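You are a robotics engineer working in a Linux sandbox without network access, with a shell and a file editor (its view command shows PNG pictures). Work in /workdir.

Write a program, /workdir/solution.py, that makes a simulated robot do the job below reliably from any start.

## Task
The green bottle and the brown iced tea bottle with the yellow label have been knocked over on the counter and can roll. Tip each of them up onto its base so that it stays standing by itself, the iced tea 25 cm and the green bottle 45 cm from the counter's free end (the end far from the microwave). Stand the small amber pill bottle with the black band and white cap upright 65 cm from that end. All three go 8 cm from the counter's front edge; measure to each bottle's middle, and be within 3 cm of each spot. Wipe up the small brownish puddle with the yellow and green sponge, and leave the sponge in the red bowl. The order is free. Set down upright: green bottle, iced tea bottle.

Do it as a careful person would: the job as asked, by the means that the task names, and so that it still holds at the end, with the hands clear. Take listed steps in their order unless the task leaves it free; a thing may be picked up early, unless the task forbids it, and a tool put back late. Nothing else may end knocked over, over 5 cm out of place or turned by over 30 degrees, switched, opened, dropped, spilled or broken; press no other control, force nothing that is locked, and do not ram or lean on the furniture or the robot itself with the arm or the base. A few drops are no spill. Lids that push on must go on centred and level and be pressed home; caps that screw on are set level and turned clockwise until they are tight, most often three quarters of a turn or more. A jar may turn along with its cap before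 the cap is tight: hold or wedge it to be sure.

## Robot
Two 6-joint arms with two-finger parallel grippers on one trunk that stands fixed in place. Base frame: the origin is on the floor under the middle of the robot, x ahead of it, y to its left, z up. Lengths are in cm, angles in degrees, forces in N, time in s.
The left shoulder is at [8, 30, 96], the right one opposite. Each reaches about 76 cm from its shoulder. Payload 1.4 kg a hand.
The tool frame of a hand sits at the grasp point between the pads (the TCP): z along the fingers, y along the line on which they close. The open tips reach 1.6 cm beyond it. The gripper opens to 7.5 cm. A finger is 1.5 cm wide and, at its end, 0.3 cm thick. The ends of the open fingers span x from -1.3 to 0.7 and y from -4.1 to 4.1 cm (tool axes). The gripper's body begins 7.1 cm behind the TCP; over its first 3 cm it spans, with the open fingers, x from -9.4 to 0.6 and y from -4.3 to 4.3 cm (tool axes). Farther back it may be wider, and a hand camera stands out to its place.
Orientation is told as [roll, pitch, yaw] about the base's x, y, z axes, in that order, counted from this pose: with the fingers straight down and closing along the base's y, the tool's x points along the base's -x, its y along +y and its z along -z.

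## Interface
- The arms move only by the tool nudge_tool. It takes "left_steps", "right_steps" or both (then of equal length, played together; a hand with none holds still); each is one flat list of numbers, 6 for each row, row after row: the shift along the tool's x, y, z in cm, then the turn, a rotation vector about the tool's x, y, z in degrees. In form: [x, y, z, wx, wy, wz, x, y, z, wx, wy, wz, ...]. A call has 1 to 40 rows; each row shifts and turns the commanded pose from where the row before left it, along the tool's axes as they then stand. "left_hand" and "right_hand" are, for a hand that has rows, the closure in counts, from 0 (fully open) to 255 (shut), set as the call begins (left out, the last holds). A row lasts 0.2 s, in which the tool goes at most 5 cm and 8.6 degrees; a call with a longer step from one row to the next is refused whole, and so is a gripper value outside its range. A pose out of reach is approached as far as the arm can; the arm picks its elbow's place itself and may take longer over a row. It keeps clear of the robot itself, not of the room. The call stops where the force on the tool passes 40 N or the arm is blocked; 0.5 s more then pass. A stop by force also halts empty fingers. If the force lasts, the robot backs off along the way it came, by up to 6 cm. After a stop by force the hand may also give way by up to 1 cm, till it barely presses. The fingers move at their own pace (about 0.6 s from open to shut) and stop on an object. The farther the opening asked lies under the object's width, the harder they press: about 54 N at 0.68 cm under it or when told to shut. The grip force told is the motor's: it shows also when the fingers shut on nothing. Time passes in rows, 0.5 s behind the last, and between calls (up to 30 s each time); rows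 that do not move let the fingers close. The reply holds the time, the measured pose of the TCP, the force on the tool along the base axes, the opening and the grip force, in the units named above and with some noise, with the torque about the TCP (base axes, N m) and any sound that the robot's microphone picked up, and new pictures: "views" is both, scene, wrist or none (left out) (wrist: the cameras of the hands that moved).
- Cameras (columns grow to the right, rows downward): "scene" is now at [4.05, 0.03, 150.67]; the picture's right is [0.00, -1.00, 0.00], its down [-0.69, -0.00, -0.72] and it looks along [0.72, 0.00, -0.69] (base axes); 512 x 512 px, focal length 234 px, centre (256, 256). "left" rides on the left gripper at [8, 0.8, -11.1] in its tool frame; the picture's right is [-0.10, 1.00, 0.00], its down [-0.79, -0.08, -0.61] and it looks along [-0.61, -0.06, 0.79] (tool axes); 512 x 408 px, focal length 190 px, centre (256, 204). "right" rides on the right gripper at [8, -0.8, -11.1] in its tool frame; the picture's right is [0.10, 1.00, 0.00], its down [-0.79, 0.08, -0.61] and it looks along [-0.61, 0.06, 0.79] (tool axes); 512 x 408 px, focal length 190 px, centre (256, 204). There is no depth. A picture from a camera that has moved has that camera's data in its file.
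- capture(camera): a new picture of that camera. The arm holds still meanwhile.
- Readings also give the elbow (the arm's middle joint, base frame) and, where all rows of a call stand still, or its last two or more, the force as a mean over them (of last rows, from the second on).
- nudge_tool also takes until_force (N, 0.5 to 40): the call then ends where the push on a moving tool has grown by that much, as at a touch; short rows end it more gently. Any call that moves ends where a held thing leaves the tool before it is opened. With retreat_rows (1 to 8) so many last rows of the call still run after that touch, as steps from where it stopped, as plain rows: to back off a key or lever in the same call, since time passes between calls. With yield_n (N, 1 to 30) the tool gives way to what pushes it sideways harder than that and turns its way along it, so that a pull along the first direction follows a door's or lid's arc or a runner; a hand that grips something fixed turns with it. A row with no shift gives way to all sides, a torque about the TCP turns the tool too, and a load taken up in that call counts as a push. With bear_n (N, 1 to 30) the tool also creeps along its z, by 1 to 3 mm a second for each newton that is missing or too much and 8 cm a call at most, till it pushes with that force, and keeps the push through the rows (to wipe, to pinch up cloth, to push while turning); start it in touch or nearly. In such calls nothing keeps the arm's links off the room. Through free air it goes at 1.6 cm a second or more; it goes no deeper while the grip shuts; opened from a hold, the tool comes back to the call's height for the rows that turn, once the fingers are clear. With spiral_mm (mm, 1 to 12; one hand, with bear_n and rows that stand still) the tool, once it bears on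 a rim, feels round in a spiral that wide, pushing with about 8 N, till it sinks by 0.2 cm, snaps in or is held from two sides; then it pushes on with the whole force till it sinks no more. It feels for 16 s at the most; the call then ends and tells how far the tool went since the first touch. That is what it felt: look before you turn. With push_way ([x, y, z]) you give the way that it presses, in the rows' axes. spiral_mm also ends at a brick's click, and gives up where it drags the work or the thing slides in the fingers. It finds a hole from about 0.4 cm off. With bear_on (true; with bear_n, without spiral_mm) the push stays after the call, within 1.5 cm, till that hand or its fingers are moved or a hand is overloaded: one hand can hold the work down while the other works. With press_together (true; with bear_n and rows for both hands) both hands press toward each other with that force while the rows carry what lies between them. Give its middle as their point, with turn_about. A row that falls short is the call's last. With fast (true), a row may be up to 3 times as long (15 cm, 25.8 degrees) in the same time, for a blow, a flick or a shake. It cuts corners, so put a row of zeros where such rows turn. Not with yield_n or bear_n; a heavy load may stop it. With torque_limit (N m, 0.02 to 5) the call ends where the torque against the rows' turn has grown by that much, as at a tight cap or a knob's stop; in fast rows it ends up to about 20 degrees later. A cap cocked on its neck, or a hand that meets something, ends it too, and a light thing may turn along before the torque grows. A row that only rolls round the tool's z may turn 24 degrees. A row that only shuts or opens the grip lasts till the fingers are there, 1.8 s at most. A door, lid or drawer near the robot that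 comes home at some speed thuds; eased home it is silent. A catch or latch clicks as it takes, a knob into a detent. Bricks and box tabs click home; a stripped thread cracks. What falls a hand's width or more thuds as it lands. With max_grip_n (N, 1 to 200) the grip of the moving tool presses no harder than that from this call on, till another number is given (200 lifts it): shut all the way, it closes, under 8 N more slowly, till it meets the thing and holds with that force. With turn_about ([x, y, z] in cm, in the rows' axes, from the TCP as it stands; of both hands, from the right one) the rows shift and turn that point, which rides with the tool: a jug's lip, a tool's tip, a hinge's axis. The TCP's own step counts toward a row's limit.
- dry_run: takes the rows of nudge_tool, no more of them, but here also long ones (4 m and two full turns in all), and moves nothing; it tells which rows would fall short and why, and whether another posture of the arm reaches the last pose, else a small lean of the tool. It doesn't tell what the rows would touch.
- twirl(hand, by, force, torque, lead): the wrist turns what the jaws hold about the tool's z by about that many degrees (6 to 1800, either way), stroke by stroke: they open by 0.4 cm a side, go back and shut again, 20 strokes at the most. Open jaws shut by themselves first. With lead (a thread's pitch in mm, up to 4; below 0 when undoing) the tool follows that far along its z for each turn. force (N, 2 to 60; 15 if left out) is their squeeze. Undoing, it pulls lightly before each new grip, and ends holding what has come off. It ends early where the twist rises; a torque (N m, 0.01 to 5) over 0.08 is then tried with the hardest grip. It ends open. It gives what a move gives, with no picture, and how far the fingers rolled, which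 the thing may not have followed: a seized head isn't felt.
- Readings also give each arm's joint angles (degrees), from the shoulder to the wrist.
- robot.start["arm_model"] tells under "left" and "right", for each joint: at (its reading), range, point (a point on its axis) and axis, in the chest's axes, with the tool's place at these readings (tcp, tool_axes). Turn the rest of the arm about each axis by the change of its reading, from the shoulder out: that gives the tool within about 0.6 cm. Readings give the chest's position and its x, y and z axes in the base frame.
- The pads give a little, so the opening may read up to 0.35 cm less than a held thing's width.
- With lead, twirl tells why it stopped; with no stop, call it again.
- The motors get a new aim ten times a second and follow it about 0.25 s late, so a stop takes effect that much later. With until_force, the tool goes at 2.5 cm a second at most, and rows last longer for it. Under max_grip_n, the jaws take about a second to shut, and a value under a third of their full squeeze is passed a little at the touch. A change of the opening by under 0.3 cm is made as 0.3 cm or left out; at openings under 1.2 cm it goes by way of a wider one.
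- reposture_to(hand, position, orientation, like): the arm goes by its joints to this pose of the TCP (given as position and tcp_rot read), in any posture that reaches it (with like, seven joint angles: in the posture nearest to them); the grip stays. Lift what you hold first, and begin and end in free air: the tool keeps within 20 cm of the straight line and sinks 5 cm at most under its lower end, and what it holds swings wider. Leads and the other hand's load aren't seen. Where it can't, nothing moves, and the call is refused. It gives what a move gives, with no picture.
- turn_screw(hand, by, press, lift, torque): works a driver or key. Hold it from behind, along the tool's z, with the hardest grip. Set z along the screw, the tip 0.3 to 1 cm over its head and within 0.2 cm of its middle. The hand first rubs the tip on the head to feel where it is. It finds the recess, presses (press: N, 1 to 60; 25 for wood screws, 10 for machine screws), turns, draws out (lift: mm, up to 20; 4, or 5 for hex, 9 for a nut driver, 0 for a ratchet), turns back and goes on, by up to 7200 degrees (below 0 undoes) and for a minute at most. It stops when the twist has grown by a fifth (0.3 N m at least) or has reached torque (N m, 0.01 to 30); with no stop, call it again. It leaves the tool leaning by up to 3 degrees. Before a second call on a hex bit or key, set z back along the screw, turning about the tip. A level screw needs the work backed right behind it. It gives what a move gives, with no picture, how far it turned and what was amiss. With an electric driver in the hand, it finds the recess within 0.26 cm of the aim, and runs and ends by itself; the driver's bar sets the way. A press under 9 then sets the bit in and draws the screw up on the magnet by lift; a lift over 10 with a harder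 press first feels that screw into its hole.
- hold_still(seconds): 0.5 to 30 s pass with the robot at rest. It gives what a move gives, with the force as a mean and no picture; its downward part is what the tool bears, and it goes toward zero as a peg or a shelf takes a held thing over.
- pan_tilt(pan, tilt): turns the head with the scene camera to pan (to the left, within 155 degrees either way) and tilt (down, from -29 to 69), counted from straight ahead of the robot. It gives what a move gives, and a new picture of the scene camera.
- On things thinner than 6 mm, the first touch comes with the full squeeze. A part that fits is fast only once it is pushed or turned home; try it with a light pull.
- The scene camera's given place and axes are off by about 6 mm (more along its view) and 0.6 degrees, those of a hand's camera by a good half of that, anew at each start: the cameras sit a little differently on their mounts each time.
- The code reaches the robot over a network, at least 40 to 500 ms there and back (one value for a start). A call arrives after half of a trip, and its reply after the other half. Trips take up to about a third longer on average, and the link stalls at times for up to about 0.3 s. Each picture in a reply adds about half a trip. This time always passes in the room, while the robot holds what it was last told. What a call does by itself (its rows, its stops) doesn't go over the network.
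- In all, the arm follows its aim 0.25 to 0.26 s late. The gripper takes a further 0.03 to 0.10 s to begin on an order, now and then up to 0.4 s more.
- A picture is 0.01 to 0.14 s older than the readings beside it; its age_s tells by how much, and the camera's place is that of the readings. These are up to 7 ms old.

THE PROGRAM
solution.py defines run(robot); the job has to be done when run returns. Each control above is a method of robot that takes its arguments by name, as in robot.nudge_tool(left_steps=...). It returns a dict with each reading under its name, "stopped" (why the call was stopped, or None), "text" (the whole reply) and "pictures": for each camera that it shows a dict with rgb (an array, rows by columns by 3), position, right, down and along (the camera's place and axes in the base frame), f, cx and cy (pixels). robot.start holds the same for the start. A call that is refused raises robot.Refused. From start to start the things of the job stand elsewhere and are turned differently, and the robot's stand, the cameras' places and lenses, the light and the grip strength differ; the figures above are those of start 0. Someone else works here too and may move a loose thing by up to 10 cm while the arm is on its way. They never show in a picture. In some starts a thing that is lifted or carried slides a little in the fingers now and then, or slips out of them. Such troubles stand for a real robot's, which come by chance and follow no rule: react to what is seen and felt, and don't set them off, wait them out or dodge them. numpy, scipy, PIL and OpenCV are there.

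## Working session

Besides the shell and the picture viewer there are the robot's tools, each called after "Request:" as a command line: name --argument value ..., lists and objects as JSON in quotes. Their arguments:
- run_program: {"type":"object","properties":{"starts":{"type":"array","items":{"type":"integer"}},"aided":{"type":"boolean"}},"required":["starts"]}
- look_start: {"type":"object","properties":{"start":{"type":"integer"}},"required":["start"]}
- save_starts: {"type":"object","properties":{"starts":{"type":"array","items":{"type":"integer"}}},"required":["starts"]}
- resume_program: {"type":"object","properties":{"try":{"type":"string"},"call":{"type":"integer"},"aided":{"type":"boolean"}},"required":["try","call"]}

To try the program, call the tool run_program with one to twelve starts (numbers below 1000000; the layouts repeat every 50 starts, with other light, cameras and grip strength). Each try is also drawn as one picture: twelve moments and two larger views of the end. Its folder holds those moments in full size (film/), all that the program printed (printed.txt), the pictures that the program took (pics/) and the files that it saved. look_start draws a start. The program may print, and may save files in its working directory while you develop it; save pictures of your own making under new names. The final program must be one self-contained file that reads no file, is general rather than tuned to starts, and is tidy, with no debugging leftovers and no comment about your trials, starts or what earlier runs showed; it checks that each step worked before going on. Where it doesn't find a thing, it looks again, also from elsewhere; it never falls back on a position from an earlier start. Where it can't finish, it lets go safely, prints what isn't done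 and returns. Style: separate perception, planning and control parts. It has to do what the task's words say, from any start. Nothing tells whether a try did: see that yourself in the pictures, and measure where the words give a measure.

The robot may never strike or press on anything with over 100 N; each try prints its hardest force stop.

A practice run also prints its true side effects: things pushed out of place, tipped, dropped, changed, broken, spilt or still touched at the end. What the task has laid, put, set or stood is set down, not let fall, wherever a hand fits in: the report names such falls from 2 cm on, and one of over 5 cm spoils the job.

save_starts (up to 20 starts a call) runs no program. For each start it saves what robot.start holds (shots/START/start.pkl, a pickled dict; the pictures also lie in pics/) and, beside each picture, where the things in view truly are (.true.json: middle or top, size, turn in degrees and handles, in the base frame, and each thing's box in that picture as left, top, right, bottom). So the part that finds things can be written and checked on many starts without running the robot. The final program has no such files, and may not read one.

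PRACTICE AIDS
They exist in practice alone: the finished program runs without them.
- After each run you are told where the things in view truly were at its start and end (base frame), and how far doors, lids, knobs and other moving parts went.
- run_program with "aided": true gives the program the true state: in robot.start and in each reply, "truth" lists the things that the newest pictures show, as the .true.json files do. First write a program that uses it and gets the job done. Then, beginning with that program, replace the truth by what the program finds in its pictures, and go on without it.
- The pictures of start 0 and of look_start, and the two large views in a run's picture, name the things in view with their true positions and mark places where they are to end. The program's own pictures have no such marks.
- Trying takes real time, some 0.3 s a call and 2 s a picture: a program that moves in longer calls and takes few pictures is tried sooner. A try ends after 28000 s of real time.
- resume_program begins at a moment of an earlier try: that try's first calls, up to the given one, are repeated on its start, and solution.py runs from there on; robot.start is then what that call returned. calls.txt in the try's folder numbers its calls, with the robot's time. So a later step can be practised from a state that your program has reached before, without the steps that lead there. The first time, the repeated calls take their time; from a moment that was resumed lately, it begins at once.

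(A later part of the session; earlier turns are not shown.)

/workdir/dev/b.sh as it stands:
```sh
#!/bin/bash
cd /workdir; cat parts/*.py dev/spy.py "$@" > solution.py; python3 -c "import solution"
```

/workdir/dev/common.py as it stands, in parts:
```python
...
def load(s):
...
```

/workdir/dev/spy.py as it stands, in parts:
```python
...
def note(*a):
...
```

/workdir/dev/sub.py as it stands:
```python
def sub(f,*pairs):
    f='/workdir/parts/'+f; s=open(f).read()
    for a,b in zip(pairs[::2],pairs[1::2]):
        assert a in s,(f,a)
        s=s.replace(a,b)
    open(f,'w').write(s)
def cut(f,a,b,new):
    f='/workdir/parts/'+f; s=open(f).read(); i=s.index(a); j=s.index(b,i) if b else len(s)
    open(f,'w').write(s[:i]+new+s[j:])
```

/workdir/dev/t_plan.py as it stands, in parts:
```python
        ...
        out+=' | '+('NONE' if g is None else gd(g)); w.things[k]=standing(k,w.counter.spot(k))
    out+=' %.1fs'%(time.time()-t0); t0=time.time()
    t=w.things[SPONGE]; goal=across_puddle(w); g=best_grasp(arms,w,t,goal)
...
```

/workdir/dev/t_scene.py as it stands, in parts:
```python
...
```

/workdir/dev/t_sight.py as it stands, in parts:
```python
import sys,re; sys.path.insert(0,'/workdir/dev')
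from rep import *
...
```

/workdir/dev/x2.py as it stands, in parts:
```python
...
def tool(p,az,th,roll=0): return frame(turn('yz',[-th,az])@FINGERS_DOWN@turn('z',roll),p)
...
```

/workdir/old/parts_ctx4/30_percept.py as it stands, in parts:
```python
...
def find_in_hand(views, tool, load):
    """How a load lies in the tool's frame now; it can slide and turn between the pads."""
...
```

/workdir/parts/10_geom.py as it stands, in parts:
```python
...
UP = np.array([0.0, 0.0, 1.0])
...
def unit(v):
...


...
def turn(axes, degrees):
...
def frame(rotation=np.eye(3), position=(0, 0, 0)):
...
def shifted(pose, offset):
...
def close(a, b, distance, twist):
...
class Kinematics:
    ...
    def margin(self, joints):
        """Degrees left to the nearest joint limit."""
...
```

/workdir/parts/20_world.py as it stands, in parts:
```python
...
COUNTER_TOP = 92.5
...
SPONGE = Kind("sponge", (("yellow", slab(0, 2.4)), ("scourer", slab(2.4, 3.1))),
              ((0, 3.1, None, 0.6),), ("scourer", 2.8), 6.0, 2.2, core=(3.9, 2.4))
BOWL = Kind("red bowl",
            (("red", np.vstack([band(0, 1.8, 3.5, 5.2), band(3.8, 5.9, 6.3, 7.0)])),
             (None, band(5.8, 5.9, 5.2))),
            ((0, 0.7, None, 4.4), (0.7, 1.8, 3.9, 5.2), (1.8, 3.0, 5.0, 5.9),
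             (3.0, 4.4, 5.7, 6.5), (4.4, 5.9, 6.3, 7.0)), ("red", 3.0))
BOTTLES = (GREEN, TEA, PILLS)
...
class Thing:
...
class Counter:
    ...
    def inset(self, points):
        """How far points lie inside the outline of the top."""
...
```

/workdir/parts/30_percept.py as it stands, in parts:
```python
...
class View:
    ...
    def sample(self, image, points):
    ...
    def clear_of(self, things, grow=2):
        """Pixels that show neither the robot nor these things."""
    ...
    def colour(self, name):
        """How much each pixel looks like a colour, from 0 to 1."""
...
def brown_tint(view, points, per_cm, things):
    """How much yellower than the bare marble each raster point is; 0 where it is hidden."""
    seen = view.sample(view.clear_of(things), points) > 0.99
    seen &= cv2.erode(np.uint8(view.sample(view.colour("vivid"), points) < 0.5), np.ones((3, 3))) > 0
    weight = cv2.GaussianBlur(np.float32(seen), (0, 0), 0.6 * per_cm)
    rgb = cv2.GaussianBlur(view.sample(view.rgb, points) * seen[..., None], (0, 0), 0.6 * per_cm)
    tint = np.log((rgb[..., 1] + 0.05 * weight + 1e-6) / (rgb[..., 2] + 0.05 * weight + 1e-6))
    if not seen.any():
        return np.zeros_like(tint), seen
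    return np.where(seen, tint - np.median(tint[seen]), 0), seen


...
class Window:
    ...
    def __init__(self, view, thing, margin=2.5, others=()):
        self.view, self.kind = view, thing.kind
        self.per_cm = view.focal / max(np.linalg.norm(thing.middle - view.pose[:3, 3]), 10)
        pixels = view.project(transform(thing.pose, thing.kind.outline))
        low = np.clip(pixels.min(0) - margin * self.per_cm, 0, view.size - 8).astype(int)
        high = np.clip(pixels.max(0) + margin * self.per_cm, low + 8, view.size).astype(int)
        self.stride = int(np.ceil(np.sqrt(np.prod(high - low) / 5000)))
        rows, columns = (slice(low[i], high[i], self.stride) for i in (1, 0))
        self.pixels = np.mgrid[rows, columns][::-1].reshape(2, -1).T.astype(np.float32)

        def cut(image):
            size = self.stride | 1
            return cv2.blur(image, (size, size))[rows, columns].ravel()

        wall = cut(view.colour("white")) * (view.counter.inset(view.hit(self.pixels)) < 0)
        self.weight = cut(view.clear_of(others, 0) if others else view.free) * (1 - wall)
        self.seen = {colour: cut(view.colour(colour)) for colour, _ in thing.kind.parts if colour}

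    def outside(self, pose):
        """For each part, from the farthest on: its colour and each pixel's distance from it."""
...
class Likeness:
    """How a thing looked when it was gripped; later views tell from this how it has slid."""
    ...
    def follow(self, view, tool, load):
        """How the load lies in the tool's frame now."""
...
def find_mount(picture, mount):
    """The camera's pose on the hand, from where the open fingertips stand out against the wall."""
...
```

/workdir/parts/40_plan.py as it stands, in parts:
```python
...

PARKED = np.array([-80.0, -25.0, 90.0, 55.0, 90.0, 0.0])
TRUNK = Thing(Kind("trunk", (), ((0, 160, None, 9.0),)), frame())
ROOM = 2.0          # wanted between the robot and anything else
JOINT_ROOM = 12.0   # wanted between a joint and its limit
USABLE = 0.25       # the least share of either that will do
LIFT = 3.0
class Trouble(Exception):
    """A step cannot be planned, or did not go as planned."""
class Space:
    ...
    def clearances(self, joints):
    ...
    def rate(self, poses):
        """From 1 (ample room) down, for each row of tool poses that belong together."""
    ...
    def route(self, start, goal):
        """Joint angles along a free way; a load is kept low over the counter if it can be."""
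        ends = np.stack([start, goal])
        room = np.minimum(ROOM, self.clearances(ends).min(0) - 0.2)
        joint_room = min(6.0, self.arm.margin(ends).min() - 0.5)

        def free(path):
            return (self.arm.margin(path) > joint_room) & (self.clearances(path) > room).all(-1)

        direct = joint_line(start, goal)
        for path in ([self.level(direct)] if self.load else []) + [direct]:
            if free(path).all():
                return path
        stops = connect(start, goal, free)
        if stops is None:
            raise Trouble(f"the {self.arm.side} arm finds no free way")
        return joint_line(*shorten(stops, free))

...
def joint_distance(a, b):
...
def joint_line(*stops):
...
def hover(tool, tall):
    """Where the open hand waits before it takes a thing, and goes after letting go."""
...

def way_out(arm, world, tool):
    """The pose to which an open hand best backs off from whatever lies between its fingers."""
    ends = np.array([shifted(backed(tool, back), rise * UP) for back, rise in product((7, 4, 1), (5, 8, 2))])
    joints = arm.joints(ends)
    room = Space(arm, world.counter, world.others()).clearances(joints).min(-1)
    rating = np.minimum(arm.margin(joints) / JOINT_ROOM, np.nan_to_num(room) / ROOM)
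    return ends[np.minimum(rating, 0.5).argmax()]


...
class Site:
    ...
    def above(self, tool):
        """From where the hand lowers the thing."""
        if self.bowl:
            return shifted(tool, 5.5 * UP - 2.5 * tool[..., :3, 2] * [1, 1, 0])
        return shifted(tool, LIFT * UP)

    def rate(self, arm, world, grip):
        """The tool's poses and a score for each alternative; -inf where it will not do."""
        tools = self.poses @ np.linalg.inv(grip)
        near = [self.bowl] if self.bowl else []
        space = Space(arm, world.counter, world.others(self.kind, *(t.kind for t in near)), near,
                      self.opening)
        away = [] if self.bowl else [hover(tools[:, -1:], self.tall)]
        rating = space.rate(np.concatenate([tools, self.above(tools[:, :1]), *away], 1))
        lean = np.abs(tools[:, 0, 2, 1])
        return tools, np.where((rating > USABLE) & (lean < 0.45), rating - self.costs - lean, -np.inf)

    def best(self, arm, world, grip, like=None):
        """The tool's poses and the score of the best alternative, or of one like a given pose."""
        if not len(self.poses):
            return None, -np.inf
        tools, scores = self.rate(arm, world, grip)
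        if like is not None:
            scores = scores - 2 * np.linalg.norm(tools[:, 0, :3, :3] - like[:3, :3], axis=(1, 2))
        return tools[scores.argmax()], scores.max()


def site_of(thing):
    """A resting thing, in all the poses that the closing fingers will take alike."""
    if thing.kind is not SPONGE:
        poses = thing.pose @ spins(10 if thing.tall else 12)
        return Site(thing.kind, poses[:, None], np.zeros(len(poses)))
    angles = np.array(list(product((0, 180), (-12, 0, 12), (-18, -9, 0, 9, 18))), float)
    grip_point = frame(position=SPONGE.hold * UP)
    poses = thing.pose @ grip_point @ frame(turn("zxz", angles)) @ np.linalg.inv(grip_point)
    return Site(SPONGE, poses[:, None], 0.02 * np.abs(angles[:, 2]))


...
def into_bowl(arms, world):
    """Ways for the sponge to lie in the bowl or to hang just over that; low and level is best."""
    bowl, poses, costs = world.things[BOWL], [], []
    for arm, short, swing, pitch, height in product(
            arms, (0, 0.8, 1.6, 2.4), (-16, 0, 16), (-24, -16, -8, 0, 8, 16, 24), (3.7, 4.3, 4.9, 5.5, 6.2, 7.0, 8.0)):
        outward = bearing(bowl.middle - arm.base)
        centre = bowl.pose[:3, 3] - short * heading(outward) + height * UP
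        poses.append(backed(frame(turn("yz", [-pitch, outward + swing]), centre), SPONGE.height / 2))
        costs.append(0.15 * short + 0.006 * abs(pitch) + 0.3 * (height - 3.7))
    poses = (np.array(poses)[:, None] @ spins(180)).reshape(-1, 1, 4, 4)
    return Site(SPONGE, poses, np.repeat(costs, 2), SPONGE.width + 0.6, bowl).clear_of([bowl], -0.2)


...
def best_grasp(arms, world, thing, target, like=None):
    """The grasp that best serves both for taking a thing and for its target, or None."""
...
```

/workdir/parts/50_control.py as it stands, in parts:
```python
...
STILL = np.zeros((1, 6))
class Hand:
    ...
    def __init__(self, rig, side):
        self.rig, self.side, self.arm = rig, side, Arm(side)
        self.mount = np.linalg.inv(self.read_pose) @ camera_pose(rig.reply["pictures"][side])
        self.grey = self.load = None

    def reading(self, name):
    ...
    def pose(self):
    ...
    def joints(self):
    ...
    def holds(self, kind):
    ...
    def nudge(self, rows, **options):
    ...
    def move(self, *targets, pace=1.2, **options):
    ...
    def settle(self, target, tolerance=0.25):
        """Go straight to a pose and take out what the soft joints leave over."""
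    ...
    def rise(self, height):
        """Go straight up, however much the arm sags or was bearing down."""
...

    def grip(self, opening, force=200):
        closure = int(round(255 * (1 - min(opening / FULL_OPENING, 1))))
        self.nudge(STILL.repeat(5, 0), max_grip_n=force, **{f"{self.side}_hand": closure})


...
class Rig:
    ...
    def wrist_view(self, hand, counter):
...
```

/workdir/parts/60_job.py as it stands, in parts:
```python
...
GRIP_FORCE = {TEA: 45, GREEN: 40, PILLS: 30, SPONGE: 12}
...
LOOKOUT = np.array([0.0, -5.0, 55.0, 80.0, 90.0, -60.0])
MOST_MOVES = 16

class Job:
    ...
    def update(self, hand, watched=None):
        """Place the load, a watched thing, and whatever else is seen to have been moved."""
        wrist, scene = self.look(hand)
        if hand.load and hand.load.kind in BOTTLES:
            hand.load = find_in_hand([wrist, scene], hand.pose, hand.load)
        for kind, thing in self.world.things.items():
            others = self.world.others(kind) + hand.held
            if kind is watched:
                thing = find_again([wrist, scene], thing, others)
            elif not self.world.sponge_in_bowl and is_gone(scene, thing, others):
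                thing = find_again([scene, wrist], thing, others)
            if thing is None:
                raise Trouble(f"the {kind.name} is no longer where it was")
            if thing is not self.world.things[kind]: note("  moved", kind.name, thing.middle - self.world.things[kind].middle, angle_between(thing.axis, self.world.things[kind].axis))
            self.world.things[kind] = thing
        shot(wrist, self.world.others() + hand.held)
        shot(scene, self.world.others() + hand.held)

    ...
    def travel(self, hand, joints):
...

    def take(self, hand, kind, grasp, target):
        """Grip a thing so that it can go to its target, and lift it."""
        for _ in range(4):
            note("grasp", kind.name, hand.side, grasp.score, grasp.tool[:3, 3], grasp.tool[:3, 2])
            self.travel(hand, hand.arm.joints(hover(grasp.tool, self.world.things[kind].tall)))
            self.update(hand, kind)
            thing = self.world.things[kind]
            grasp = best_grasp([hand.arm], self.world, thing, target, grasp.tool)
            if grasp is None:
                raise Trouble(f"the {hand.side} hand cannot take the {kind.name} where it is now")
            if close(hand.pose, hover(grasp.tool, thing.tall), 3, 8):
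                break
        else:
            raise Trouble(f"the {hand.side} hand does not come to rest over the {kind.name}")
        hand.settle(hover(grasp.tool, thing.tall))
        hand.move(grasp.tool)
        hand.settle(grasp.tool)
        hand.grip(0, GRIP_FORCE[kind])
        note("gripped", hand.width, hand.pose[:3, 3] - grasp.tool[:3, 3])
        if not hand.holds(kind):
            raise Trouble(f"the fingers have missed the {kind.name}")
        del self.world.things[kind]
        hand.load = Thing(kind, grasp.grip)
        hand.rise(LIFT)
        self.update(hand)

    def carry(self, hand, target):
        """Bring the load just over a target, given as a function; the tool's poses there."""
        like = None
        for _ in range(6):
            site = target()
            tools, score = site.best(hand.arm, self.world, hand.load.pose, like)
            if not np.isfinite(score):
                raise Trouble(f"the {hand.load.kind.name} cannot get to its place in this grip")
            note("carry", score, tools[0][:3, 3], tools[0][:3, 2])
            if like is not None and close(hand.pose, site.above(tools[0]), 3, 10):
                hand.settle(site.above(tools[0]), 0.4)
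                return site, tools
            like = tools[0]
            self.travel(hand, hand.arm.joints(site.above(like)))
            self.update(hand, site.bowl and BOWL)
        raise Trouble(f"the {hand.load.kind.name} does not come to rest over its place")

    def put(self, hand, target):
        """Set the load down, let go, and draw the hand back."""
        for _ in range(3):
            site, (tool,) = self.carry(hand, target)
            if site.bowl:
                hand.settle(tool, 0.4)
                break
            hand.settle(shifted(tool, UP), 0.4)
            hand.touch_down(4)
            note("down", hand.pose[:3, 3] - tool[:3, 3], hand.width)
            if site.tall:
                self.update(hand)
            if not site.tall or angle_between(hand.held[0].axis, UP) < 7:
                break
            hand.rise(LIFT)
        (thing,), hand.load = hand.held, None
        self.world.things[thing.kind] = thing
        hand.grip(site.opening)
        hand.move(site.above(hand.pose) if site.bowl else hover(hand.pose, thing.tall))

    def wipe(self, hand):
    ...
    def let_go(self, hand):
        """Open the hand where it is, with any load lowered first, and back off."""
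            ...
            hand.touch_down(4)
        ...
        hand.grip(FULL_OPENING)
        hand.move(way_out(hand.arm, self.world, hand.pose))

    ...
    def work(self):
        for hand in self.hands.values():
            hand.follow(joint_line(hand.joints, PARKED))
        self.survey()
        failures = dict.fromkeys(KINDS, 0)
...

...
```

```bash
cd /workdir && export OMP_NUM_THREADS=1 && cat > /tmp/e.py <<'E'
import sys; sys.path.insert(0,'/workdir/dev')
from sub import *
sub('40_plan.py',
'''PARKED = np.array([-80.0, -25.0, 90.0, 55.0, 90.0, 0.0])
''','''PARKED = np.array([-80.0, -25.0, 90.0, 55.0, 90.0, 0.0])
CAMERA = frame(turn("zy", [90, -37.6]), [8.0, 0.0, -11.1])
''',
'''        room = np.minimum(ROOM, self.clearances(ends).min(0) - 0.2)
''','''        at_ends = self.clearances(ends) - 0.2
''',
'''        def free(path):
            return (self.arm.margin(path) > joint_room) & (self.clearances(path) > room).all(-1)
''','''        def free(path):
            room = (at_ends + 0.06 * joint_distance(path[:, None], ends)[..., None]).min(1)
            clear = self.clearances(path) > np.minimum(room, ROOM)
            return (self.arm.margin(path) > joint_room) & clear.all(-1)
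''',
'''def way_out(''','''def counter_in_sight(counter, tool):
    """From 0 to 1: whether the hand's camera sees enough marble to tell where it is."""
    camera = tool @ CAMERA
    pixels = np.array(list(product(np.linspace(-0.9, 0.9, 7), np.linspace(-0.9, 0.3, 5), [1])))
    rays = unit(pixels @ np.swapaxes(camera[..., :3, :3], -1, -2))
    fall = np.maximum(-rays[..., 2], 1e-3)
    reach = (camera[..., 2:3, 3] - COUNTER_TOP) / fall
    inside = counter.inset(camera[..., None, :3, 3] + rays * reach[..., None]) > 1.5
    return np.minimum((inside * (fall > 0.3) * np.clip(reach, 0, 35) ** 2 / fall).sum(-1) / 12000, 1)


def way_out(''',
'''        rating = space.rate(np.concatenate([tools, self.above(tools[:, :1]), *away], 1))
        lean = np.abs(tools[:, 0, 2, 1])
        return tools, np.where((rating > USABLE) & (lean < 0.45), rating - self.costs - lean, -np.inf)
''','''        poses = np.concatenate([tools, self.above(tools[:, :1]), *away], 1)
        rating, lean = space.rate(poses), np.abs(tools[:, 0, 2, 1])
        usable = (rating > USABLE) & (lean < 0.45)
        rating[usable] -= 0.6 * (1 - counter_in_sight(world.counter, poses[usable, -1]))
        return tools, np.where(usable, rating - self.costs - lean, -np.inf)
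''',
'''            return shifted(tool, 5.5 * UP - 2.5 * tool[..., :3, 2] * [1, 1, 0])''',
'''            return shifted(tool, 6.5 * UP - 2.5 * tool[..., :3, 2] * [1, 1, 0])''',
'''(-12, 0, 12), (-18, -9, 0, 9, 18))), float)''','''(-10, 0, 10), (-10, -5, 0, 5, 10))), float)''',
'''0.02 * np.abs(angles[:, 2]))''','''0.006 * angles[:, 2] ** 2)''',
'''.clear_of([bowl], -0.2)''','''.clear_of([bowl], 0.0)''',
'''        """The tool's poses and the score of the best alternative, or of one like a given pose."""''',
'''        """The tool's poses and the score of the best alternative, or of one like a given pose."""''',
'''scores - 2 * np.linalg.norm(tools[:, 0, :3, :3] - like[:3, :3], axis=(1, 2))''',
'''scores - 2 * np.maximum(np.linalg.norm(tools[:, 0, :3, :3] - like[:3, :3], axis=(1, 2)) - 0.1, 0)''')
sub('30_percept.py',
'''        self.weight = cut(view.clear_of(others, 0) if others else view.free) * (1 - wall)
''','''        self.weight = cut(view.clear_of(others, 0) if others else view.free) * (1 - wall)
        if thing.kind is BOWL:
            self.weight *= 1 - cut(cv2.dilate(view.colour("sponge"), np.ones((3, 3))))
''',
'''    seen &= cv2.erode(np.uint8(view.sample(view.colour("vivid"), points) < 0.5), np.ones((3, 3))) > 0
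''','''    plain = (view.sample(view.colour("vivid"), points) < 0.5) & (view.sample(view.colour("sponge"), points) < 0.8)
    seen &= cv2.erode(np.uint8(plain), np.ones((3, 3))) > 0
''')
sub('50_control.py',
'''        self.grey = self.load = None
''','''        self.grey = self.load = self.likeness = None
''',
'''    def grip(self, opening, force=200):''','''    def grip(self, opening, force=200, **options):''',
'''max_grip_n=force, **{f"{self.side}_hand": closure})''','''max_grip_n=force, **{f"{self.side}_hand": closure}, **options)''')
sub('60_job.py',
'''MOST_MOVES = 16''','''FACING_WALL = np.array([-15.0, -25.0, 90.0, 50.0, 90.0, 0.0])
MOST_MOVES = 16''',
'''        if hand.load and hand.load.kind in BOTTLES:
            hand.load = find_in_hand([wrist, scene], hand.pose, hand.load)
''','''        if hand.load:
            hand.load = hand.likeness.follow(wrist, hand.pose, hand.load)
''',
'''            hand.follow(joint_line(hand.joints, PARKED))
''','''            hand.follow(joint_line(hand.joints, FACING_WALL))
            hand.mount = find_mount(hand.nudge(STILL, views="wrist")["pictures"][hand.side], hand.mount)
            hand.follow(joint_line(hand.joints, PARKED))
''',
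'''        hand.move(site.above(hand.pose) if site.bowl else hover(hand.pose, thing.tall))
''','''        hand.settle(site.above(hand.pose) if site.bowl else hover(hand.pose, thing.tall), 1.0)
''',
'''        hand.move(way_out(hand.arm, self.world, hand.pose))''','''        hand.settle(way_out(hand.arm, self.world, hand.pose), 1.0)''')
cut('60_job.py','    def take(','    def carry(','''    def aim(self, hand, kind, grasp, target):
        """Look at a thing from near by, and fit the grasp to what is seen."""
        self.update(hand, kind)
        grasp = best_grasp([hand.arm], self.world, self.world.things[kind], target, grasp.tool)
        if grasp is None:
            raise Trouble(f"the {hand.side} hand cannot take the {kind.name} where it is now")
        note("aim", grasp.score, grasp.tool[:3, 3], grasp.tool[:3, 2])
        return grasp

    def reach(self, hand, kind, grasp, target):
        """Bring the open fingers round a thing; the grasp that they are then in."""
        for _ in range(5):
            tall = self.world.things[kind].tall
            self.travel(hand, hand.arm.joints(hover(grasp.tool, tall)))
            grasp = self.aim(hand, kind, grasp, target)
            if tall != self.world.things[kind].tall or not close(hand.pose, hover(grasp.tool, tall), 3, 8):
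                continue
            hand.settle(hover(grasp.tool, tall), 0.3 if tall else 0.6)
            if not tall:
                hand.settle(shifted(grasp.tool, CLOSE_BY * UP), 0.4 if kind is SPONGE else 0.25)
            if kind is SPONGE:
                grasp = self.aim(hand, kind, grasp, target)
                if not close(hand.pose, shifted(grasp.tool, CLOSE_BY * UP), 2, 8):
                    continue
                hand.settle(shifted(grasp.tool, CLOSE_BY * UP), 0.2)
            hand.move(grasp.tool)
            hand.settle(grasp.tool, 0.3)
            return grasp
        raise Trouble(f"the {hand.side} hand does not come to rest over the {kind.name}")

    def take(self, hand, kind, grasp, target):
        """Grip a thing so that it can go to its target, and lift it."""
        note("grasp", kind.name, hand.side, grasp.score, grasp.tool[:3, 3], grasp.tool[:3, 2])
        grasp = self.reach(hand, kind, grasp, target)
        hand.grip(0, GRIP_FORCE[kind], views="wrist")
        note("gripped", hand.width, hand.pose[:3, 3] - grasp.tool[:3, 3])
        if not hand.holds(kind) or hand.width < SPONGE.height - 0.15:
            raise Trouble(f"the fingers have missed the {kind.name}")
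        del self.world.things[kind]
        miss = (np.linalg.inv(hand.pose) @ grasp.tool)[:3, 3]
        hand.load = gripped = Thing(kind, shifted(grasp.grip, miss * [1, 0, 1]))
        hand.likeness = Likeness(self.rig.wrist_view(hand, self.world.counter), *hand.held)
        hand.rise(LIFT)
        self.update(hand)
        if not close(hand.load.pose, gripped.pose, 1.5, 12):
            raise Trouble(f"the {kind.name} has slid in the fingers")

''')
sub('60_job.py','''MOST_MOVES = 16''','''CLOSE_BY = 3.3      # over a grasp, where the fingertips are about to pass the thing
MOST_MOVES = 16''')
E
python3 /tmp/e.py; sed -i "s/ %.1fs'%(time.time()-t0); t0=time.time()/'/; " dev/t_plan.py; (python3 dev/t_plan.py 0 2 > /tmp/p0 2>&1 & python3 dev/t_plan.py 1 2 > /tmp/p1 2>&1; wait); sort -n /tmp/p0 /tmp/p1 | sed 's/  */ /g' | cut -c1-210
```

```text
 0 [ 33 -50] | r 1.91 th 45 | r 1.77 th 25 | l 1.90 th 60 | wipe l 2.00 th 35 direct -inf stop 0.99 [ 11. 105.] 11.6s | bowl r71 l 0.91 th 55 rel 0.20 h 6.2 short 0.0 pitch 8 th 63 2.7s
 1 [ 33 -50] | r 1.91 th 45 | r 1.77 th 25 | l 1.90 th 60 | wipe l 2.00 th 35 direct -inf stop 0.99 [ 8. 95.] 12.5s | bowl r72 l 0.62 th 60 rel -0.08 h 7.0 short 0.0 pitch 8 th 68 4.5s
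 2 [ 33 -40] | l 1.96 th 40 | r 1.87 th 25 | l 1.90 th 60 | wipe l 1.95 th 45 direct 0.00 stop 0.98 [ 11. 100.] 15.3s | bowl r69 l 1.25 th 45 rel 0.36 h 4.9 short 0.0 pitch 16 th 61 2.7s
 3 [ 33 -40] | l 1.96 th 40 | r 1.87 th 25 | l 1.90 th 60 | wipe l 1.95 th 45 direct -inf stop 0.99 [ 8. 100.] 12.2s | bowl r74 l 0.50 th 60 rel -0.20 h 7.0 short 0.8 pitch 8 th 68 3.3s
 4 [ 28 -65] | r 1.99 th 35 | r 1.58 th 25 | l 1.90 th 60 | wipe l 1.55 th 45 direct -inf stop 0.96 [11. 80.] 16.5s | bowl r72 r 0.66 th 65 rel 0.13 h 6.2 short 0.8 pitch 0 th 65 4.3s
 5 [ 33 -50] | r 1.91 th 45 | r 1.77 th 25 | l 1.90 th 60 | wipe l 1.71 th 40 direct -inf stop 0.98 [ 8. 90.] 12.0s | bowl r75 l 0.02 th 45 rel -0.75 h 8.0 short 1.6 pitch 24 th 69 3.5s
 6 [ 33 -40] | l 1.96 th 40 | r 1.87 th 25 | l 1.90 th 60 | wipe l 1.95 th 45 direct -0.37 stop 0.98 [11. 80.] 13.2s | bowl r71 l 0.81 th 65 rel 0.22 h 5.5 short 0.0 pitch 0 th 65 2.9s
 7 [ 33 -55] | r 1.99 th 35 | r 1.75 th 25 | l 1.90 th 60 | wipe l 2.00 th 35 direct -0.31 stop 0.99 [ 8. 85.] 14.9s | bowl r68 l 1.45 th 60 rel 0.64 h 4.9 short 0.0 pitch 0 th 60 4.2s
 8 [ 28 -45] | l 1.89 th 35 | r 1.69 th 25 | l 1.90 th 60 | wipe l 2.00 th 35 direct 0.32 stop 0.99 [ 8. 90.] 14.2s | bowl r66 l 1.70 th 50 rel 0.77 h 4.3 short 0.0 pitch 8 th 58 2.9s
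 9 [ 33 -50] | r 1.91 th 45 | r 1.77 th 25 | l 1.90 th 60 | wipe l 2.00 th 35 direct -inf stop 0.99 [ 8. 100.] 13.1s | bowl r68 l 1.25 th 45 rel 0.36 h 5.5 short 0.0 pitch 16 th 61 3.2s
10 [ 33 -50] | r 1.91 th 45 | r 1.77 th 25 | l 1.90 th 60 | wipe l 1.68 th 40 direct 0.32 stop 0.99 [ 8. 85.] 17.0s | bowl r67 l 1.62 th 50 rel 0.70 h 4.3 short 0.0 pitch 8 th 58 3.2s
11 [ 33 -55] | r 1.99 th 35 | r 1.75 th 25 | l 1.90 th 60 | wipe l 2.00 th 35 direct 0.32 stop 0.99 [ 8. 100.] 16.2s | bowl r65 l 1.70 th 50 rel 0.77 h 4.3 short 0.0 pitch 8 th 58 3.5s
12 [ 33 -50] | r 1.91 th 45 | r 1.77 th 25 | l 1.90 th 60 | wipe l 2.00 th 35 direct -0.38 stop 0.98 [ 8. 95.] 13.7s | bowl r68 l 1.45 th 60 rel 0.64 h 4.9 short 0.0 pitch 0 th 60 3.2s
13 [ 28 -25] | l 1.99 th 35 | r 1.44 th 28 | l 1.90 th 60 | wipe l 1.83 th 45 direct 0.15 stop 0.99 [ 8. 80.] 13.2s | bowl r69 l 1.25 th 45 rel 0.36 h 4.9 short 0.0 pitch 16 th 61 3.4s
14 [ 33 -50] | r 1.91 th 45 | r 1.77 th 25 | l 1.90 th 60 | wipe l 2.00 th 35 direct -inf stop 0.98 [ 8. 95.] 13.9s | bowl r73 l 0.62 th 60 rel -0.08 h 7.0 short 0.0 pitch 8 th 68 3.6s
15 [ 33 -50] | r 1.91 th 45 | r 1.77 th 25 | l 1.90 th 60 | wipe l 1.19 th 45 direct 0.29 stop 0.99 [ 8. 95.] 14.7s | bowl r66 l 1.66 th 50 rel 0.74 h 4.3 short 0.0 pitch 8 th 58 2.8s
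16 [ 28 -45] | l 1.89 th 35 | r 1.69 th 25 | l 1.90 th 60 | wipe l 2.00 th 35 direct -inf stop 0.98 [ 11. 100.] 14.0s | bowl r71 l 0.91 th 55 rel 0.20 h 6.2 short 0.0 pitch 8 th 63 3.8s
17 [ 33 -60] | r 1.99 th 35 | r 1.87 th 25 | l 1.90 th 60 | wipe l 2.00 th 35 direct -inf stop 0.99 [ 8. 80.] 12.7s | bowl r74 l 0.37 th 60 rel -0.33 h 7.0 short 0.8 pitch 8 th 68 6.2s
18 [ 33 -55] | r 1.99 th 35 | r 1.75 th 25 | l 1.90 th 60 | wipe l 2.00 th 35 direct -inf stop 0.98 [ 8. 90.] 12.8s | bowl r73 l 0.50 th 60 rel -0.20 h 7.0 short 0.8 pitch 8 th 68 3.4s
19 [ 33 -50] | r 1.91 th 45 | r 1.77 th 25 | l 1.90 th 60 | wipe l 1.63 th 45 direct -inf stop 0.99 [ 8. 100.] 14.1s | bowl r73 l 0.62 th 60 rel -0.08 h 7.0 short 0.0 pitch 8 th 68 3.3s
20 [ 33 -50] | r 1.91 th 45 | r 1.77 th 25 | l 1.90 th 60 | wipe l 1.98 th 40 direct 0.20 stop 0.99 [ 8. 100.] 13.5s | bowl r69 l 1.25 th 45 rel 0.36 h 4.9 short 0.0 pitch 16 th 61 3.1s
21 [ 28 -45] | l 1.89 th 35 | r 1.69 th 25 | l 1.90 th 60 | wipe l 0.59 th 45 direct 0.36 stop 0.97 [ 8. 85.] 13.6s | bowl r65 l 1.70 th 50 rel 0.77 h 4.3 short 0.0 pitch 8 th 58 3.9s
22 [ 33 -50] | r 1.91 th 45 | r 1.77 th 25 | l 1.90 th 60 | wipe l 2.00 th 35 direct -inf stop 0.99 [ 8. 95.] 11.9s | bowl r74 l 0.25 th 60 rel -0.44 h 6.2 short 0.8 pitch 8 th 68 3.5s
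23 [ 28 -55] | r 1.88 th 40 | r 1.59 th 25 | l 1.90 th 60 | wipe l 1.85 th 35 direct 0.32 stop 0.99 [11. 80.] 14.8s | bowl r64 l 1.72 th 45 rel 0.77 h 4.3 short 0.0 pitch 8 th 53 2.8s
24 [ 33 -60] | r 1.99 th 35 | r 1.87 th 25 | l 1.90 th 60 | wipe l 2.00 th 35 direct -inf stop 0.99 [ 8. 90.] 14.2s | bowl r70 l 1.16 th 60 rel 0.46 h 5.5 short 0.0 pitch 0 th 60 3.7s
25 [ 33 -50] | r 1.91 th 45 | r 1.77 th 25 | l 1.90 th 60 | wipe l 2.00 th 35 direct -inf stop 0.98 [ 11. 100.] 17.2s | bowl r71 l 0.97 th 55 rel 0.20 h 5.5 short 0.0 pitch 8 th 63 3.4s
26 [ 33 -50] | r 1.91 th 45 | r 1.77 th 25 | l 1.90 th 60 | wipe l 1.82 th 40 direct 0.20 stop 0.98 [ 8. 85.] 15.7s | bowl r67 l 1.45 th 60 rel 0.64 h 4.9 short 0.0 pitch 0 th 60 3.2s
27 [ 28 -45] | l 1.89 th 35 | r 1.69 th 25 | l 1.90 th 60 | wipe l 2.00 th 35 direct 0.32 stop 1.00 [ 8. 100.] 16.4s | bowl r63 l 1.72 th 45 rel 0.77 h 4.3 short 0.0 pitch 8 th 53 3.2s
28 [ 28 -45] | l 1.89 th 35 | r 1.69 th 25 | l 1.90 th 60 | wipe l 1.86 th 30 direct 0.49 stop 0.99 [ 8. 80.] 16.2s | bowl r66 l 1.70 th 50 rel 0.77 h 4.3 short 0.0 pitch 8 th 58 3.2s
29 [ 33 -40] | l 1.96 th 40 | r 1.87 th 25 | l 1.90 th 60 | wipe l 1.95 th 45 direct 0.50 stop 0.99 [ 8. 90.] 16.1s | bowl r66 l 1.70 th 50 rel 0.77 h 4.3 short 0.0 pitch 8 th 58 3.0s
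30 [ 28 -45] | l 1.89 th 35 | r 1.69 th 25 | l 1.90 th 60 | wipe l 1.83 th 40 direct -inf stop 0.97 [11. 80.] 17.0s | bowl r71 l 0.91 th 55 rel 0.20 h 6.2 short 0.0 pitch 8 th 63 3.8s
31 [ 33 -55] | r 1.99 th 35 | r 1.75 th 25 | l 1.90 th 60 | wipe l 2.00 th 35 direct -inf stop 0.99 [ 8. 80.] 16.0s | bowl r71 l 0.83 th 65 rel 0.24 h 5.5 short 0.0 pitch 0 th 65 3.9s
32 [ 28 -65] | r 1.99 th 35 | r 1.58 th 25 | l 1.90 th 60 | wipe l 1.05 th 30 direct -inf stop 0.99 [ 8. 85.] 15.9s | bowl r73 l 0.50 th 60 rel -0.20 h 7.0 short 0.8 pitch 8 th 68 6.4s
33 [ 33 -50] | r 1.91 th 45 | r 1.77 th 25 | l 1.90 th 60 | wipe l 2.00 th 35 direct -inf stop 0.97 [11. 80.] 12.8s | bowl r72 l 0.79 th 65 rel 0.26 h 5.5 short 0.0 pitch 0 th 65 3.6s
34 [ 33 -60] | r 1.99 th 35 | r 1.87 th 25 | l 1.90 th 60 | wipe NONE
35 [ 33 -55] | r 1.99 th 35 | r 1.75 th 25 | l 1.90 th 60 | wipe l 2.00 th 35 direct -inf stop 0.99 [ 8. 90.] 15.6s | bowl r74 l 0.29 th 60 rel -0.40 h 7.0 short 0.8 pitch 8 th 68 4.0s
36 [ 33 -40] | l 1.96 th 40 | r 1.87 th 25 | l 1.90 th 60 | wipe l 1.80 th 45 direct -0.25 stop 0.99 [ 11. 100.] 18.1s | bowl r71 l 0.91 th 55 rel 0.20 h 6.2 short 0.0 pitch 8 th 63 3.4s
37 [ 33 -70] | r 1.99 th 35 | r 1.87 th 25 | l 1.90 th 60 | wipe l 2.00 th 35 direct -inf stop 0.97 [11. 80.] 13.1s | bowl r77 r -0.26 th 65 rel -0.79 h 8.0 short 2.4 pitch 8 th 73 4.0s
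38 [ 33 -50] | r 1.91 th 45 | r 1.77 th 25 | l 1.90 th 60 | wipe l 1.81 th 40 direct -inf stop 0.99 [ 8. 90.] 14.2s | bowl r73 l 0.50 th 60 rel -0.20 h 7.0 short 0.8 pitch 8 th 68 3.3s
39 [ 33 -50] | r 1.91 th 45 | r 1.77 th 25 | l 1.90 th 60 | wipe l 2.00 th 35 direct -inf stop 0.99 [ 8. 90.] 11.6s | bowl r75 l -0.03 th 70 rel -0.31 h 6.2 short 0.8 pitch 0 th 70 3.3s
40 [ 33 -50] | r 1.91 th 45 | r 1.77 th 25 | l 1.90 th 60 | wipe l 2.00 th 35 direct -inf stop 0.99 [11. 80.] 11.7s | bowl r74 l 0.26 th 60 rel -0.43 h 7.0 short 0.8 pitch 8 th 68 3.1s
41 [ 33 -70] | r 1.99 th 35 | r 1.87 th 25 | l 1.90 th 60 | wipe l 0.60 th 40 direct -inf stop 0.97 [ 8. 90.] 12.7s | bowl r75 r 0.18 th 60 rel -0.52 h 6.2 short 0.8 pitch 8 th 68 6.4s
42 [ 33 -55] | r 1.99 th 35 | r 1.75 th 25 | l 1.90 th 60 | wipe l 2.00 th 35 direct -inf stop 1.00 [ 8. 100.] 13.4s | bowl r76 l -0.14 th 65 rel -0.73 h 8.0 short 2.4 pitch 8 th 73 3.9s
43 [ 33 -50] | r 1.91 th 45 | r 1.77 th 25 | l 1.90 th 60 | wipe l 2.00 th 35 direct -inf stop 0.97 [ 11. 100.] 18.1s | bowl r71 l 0.91 th 55 rel 0.20 h 6.2 short 0.0 pitch 8 th 63 3.2s
44 [ 33 -60] | r 1.99 th 35 | r 1.87 th 25 | l 1.90 th 60 | wipe l 2.00 th 35 direct 0.20 stop 0.99 [ 8. 100.] 15.0s | bowl r67 l 1.51 th 60 rel 0.64 h 4.9 short 0.0 pitch 0 th 60 3.9s
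45 [ 33 -50] | r 1.91 th 45 | r 1.77 th 25 | l 1.90 th 60 | wipe l 0.84 th 40 direct 0.54 stop 0.99 [ 8. 80.] 17.6s | bowl r64 l 1.70 th 50 rel 0.77 h 4.3 short 0.0 pitch 8 th 58 2.6s
46 [ 33 -60] | r 1.99 th 35 | r 1.87 th 25 | l 1.90 th 60 | wipe l 2.00 th 35 direct -inf stop 0.98 [11. 80.] 15.0s | bowl r70 l 1.07 th 55 rel 0.30 h 5.5 short 0.0 pitch 8 th 63 2.6s
47 [ 33 -70] | r 1.99 th 35 | r 1.87 th 25 | l 1.90 th 60 | wipe l 2.00 th 35 direct -inf stop 0.98 [ 11. 100.] 13.1s | bowl r72 l 0.79 th 65 rel 0.26 h 5.5 short 0.0 pitch 0 th 65 3.3s
48 [ 28 -65] | r 1.99 th 35 | r 1.58 th 25 | l 1.90 th 60 | wipe l 1.03 th 30 direct 0.34 stop 0.99 [ 8. 85.] 18.4s | bowl r64 l 1.70 th 50 rel 0.77 h 4.3 short 0.0 pitch 8 th 58 3.3s
49 [ 33 -70] | r 1.99 th 35 | r 1.87 th 25 | l 1.90 th 60 | wipe l 1.82 th 40 direct -inf stop 0.99 [11. 80.] 10.5s | bowl r76 r -0.22 th 65 rel -0.75 h 7.0 short 0.8 pitch 8 th 73 3.0s
```

```bash
cd /workdir && export OMP_NUM_THREADS=1 && bash dev/b.sh && (python3 dev/t_scene.py 0 2 > /tmp/p0 2>&1 & python3 dev/t_scene.py 1 2 > /tmp/p1 2>&1; wait); cat /tmp/p0 /tmp/p1 | grep -c . ; cat /tmp/p0 /tmp/p1 | grep '!!\|none (vis [01].[5-9]\|none (vis 1\|Error' | cut -c1-170
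```

```text
55
```

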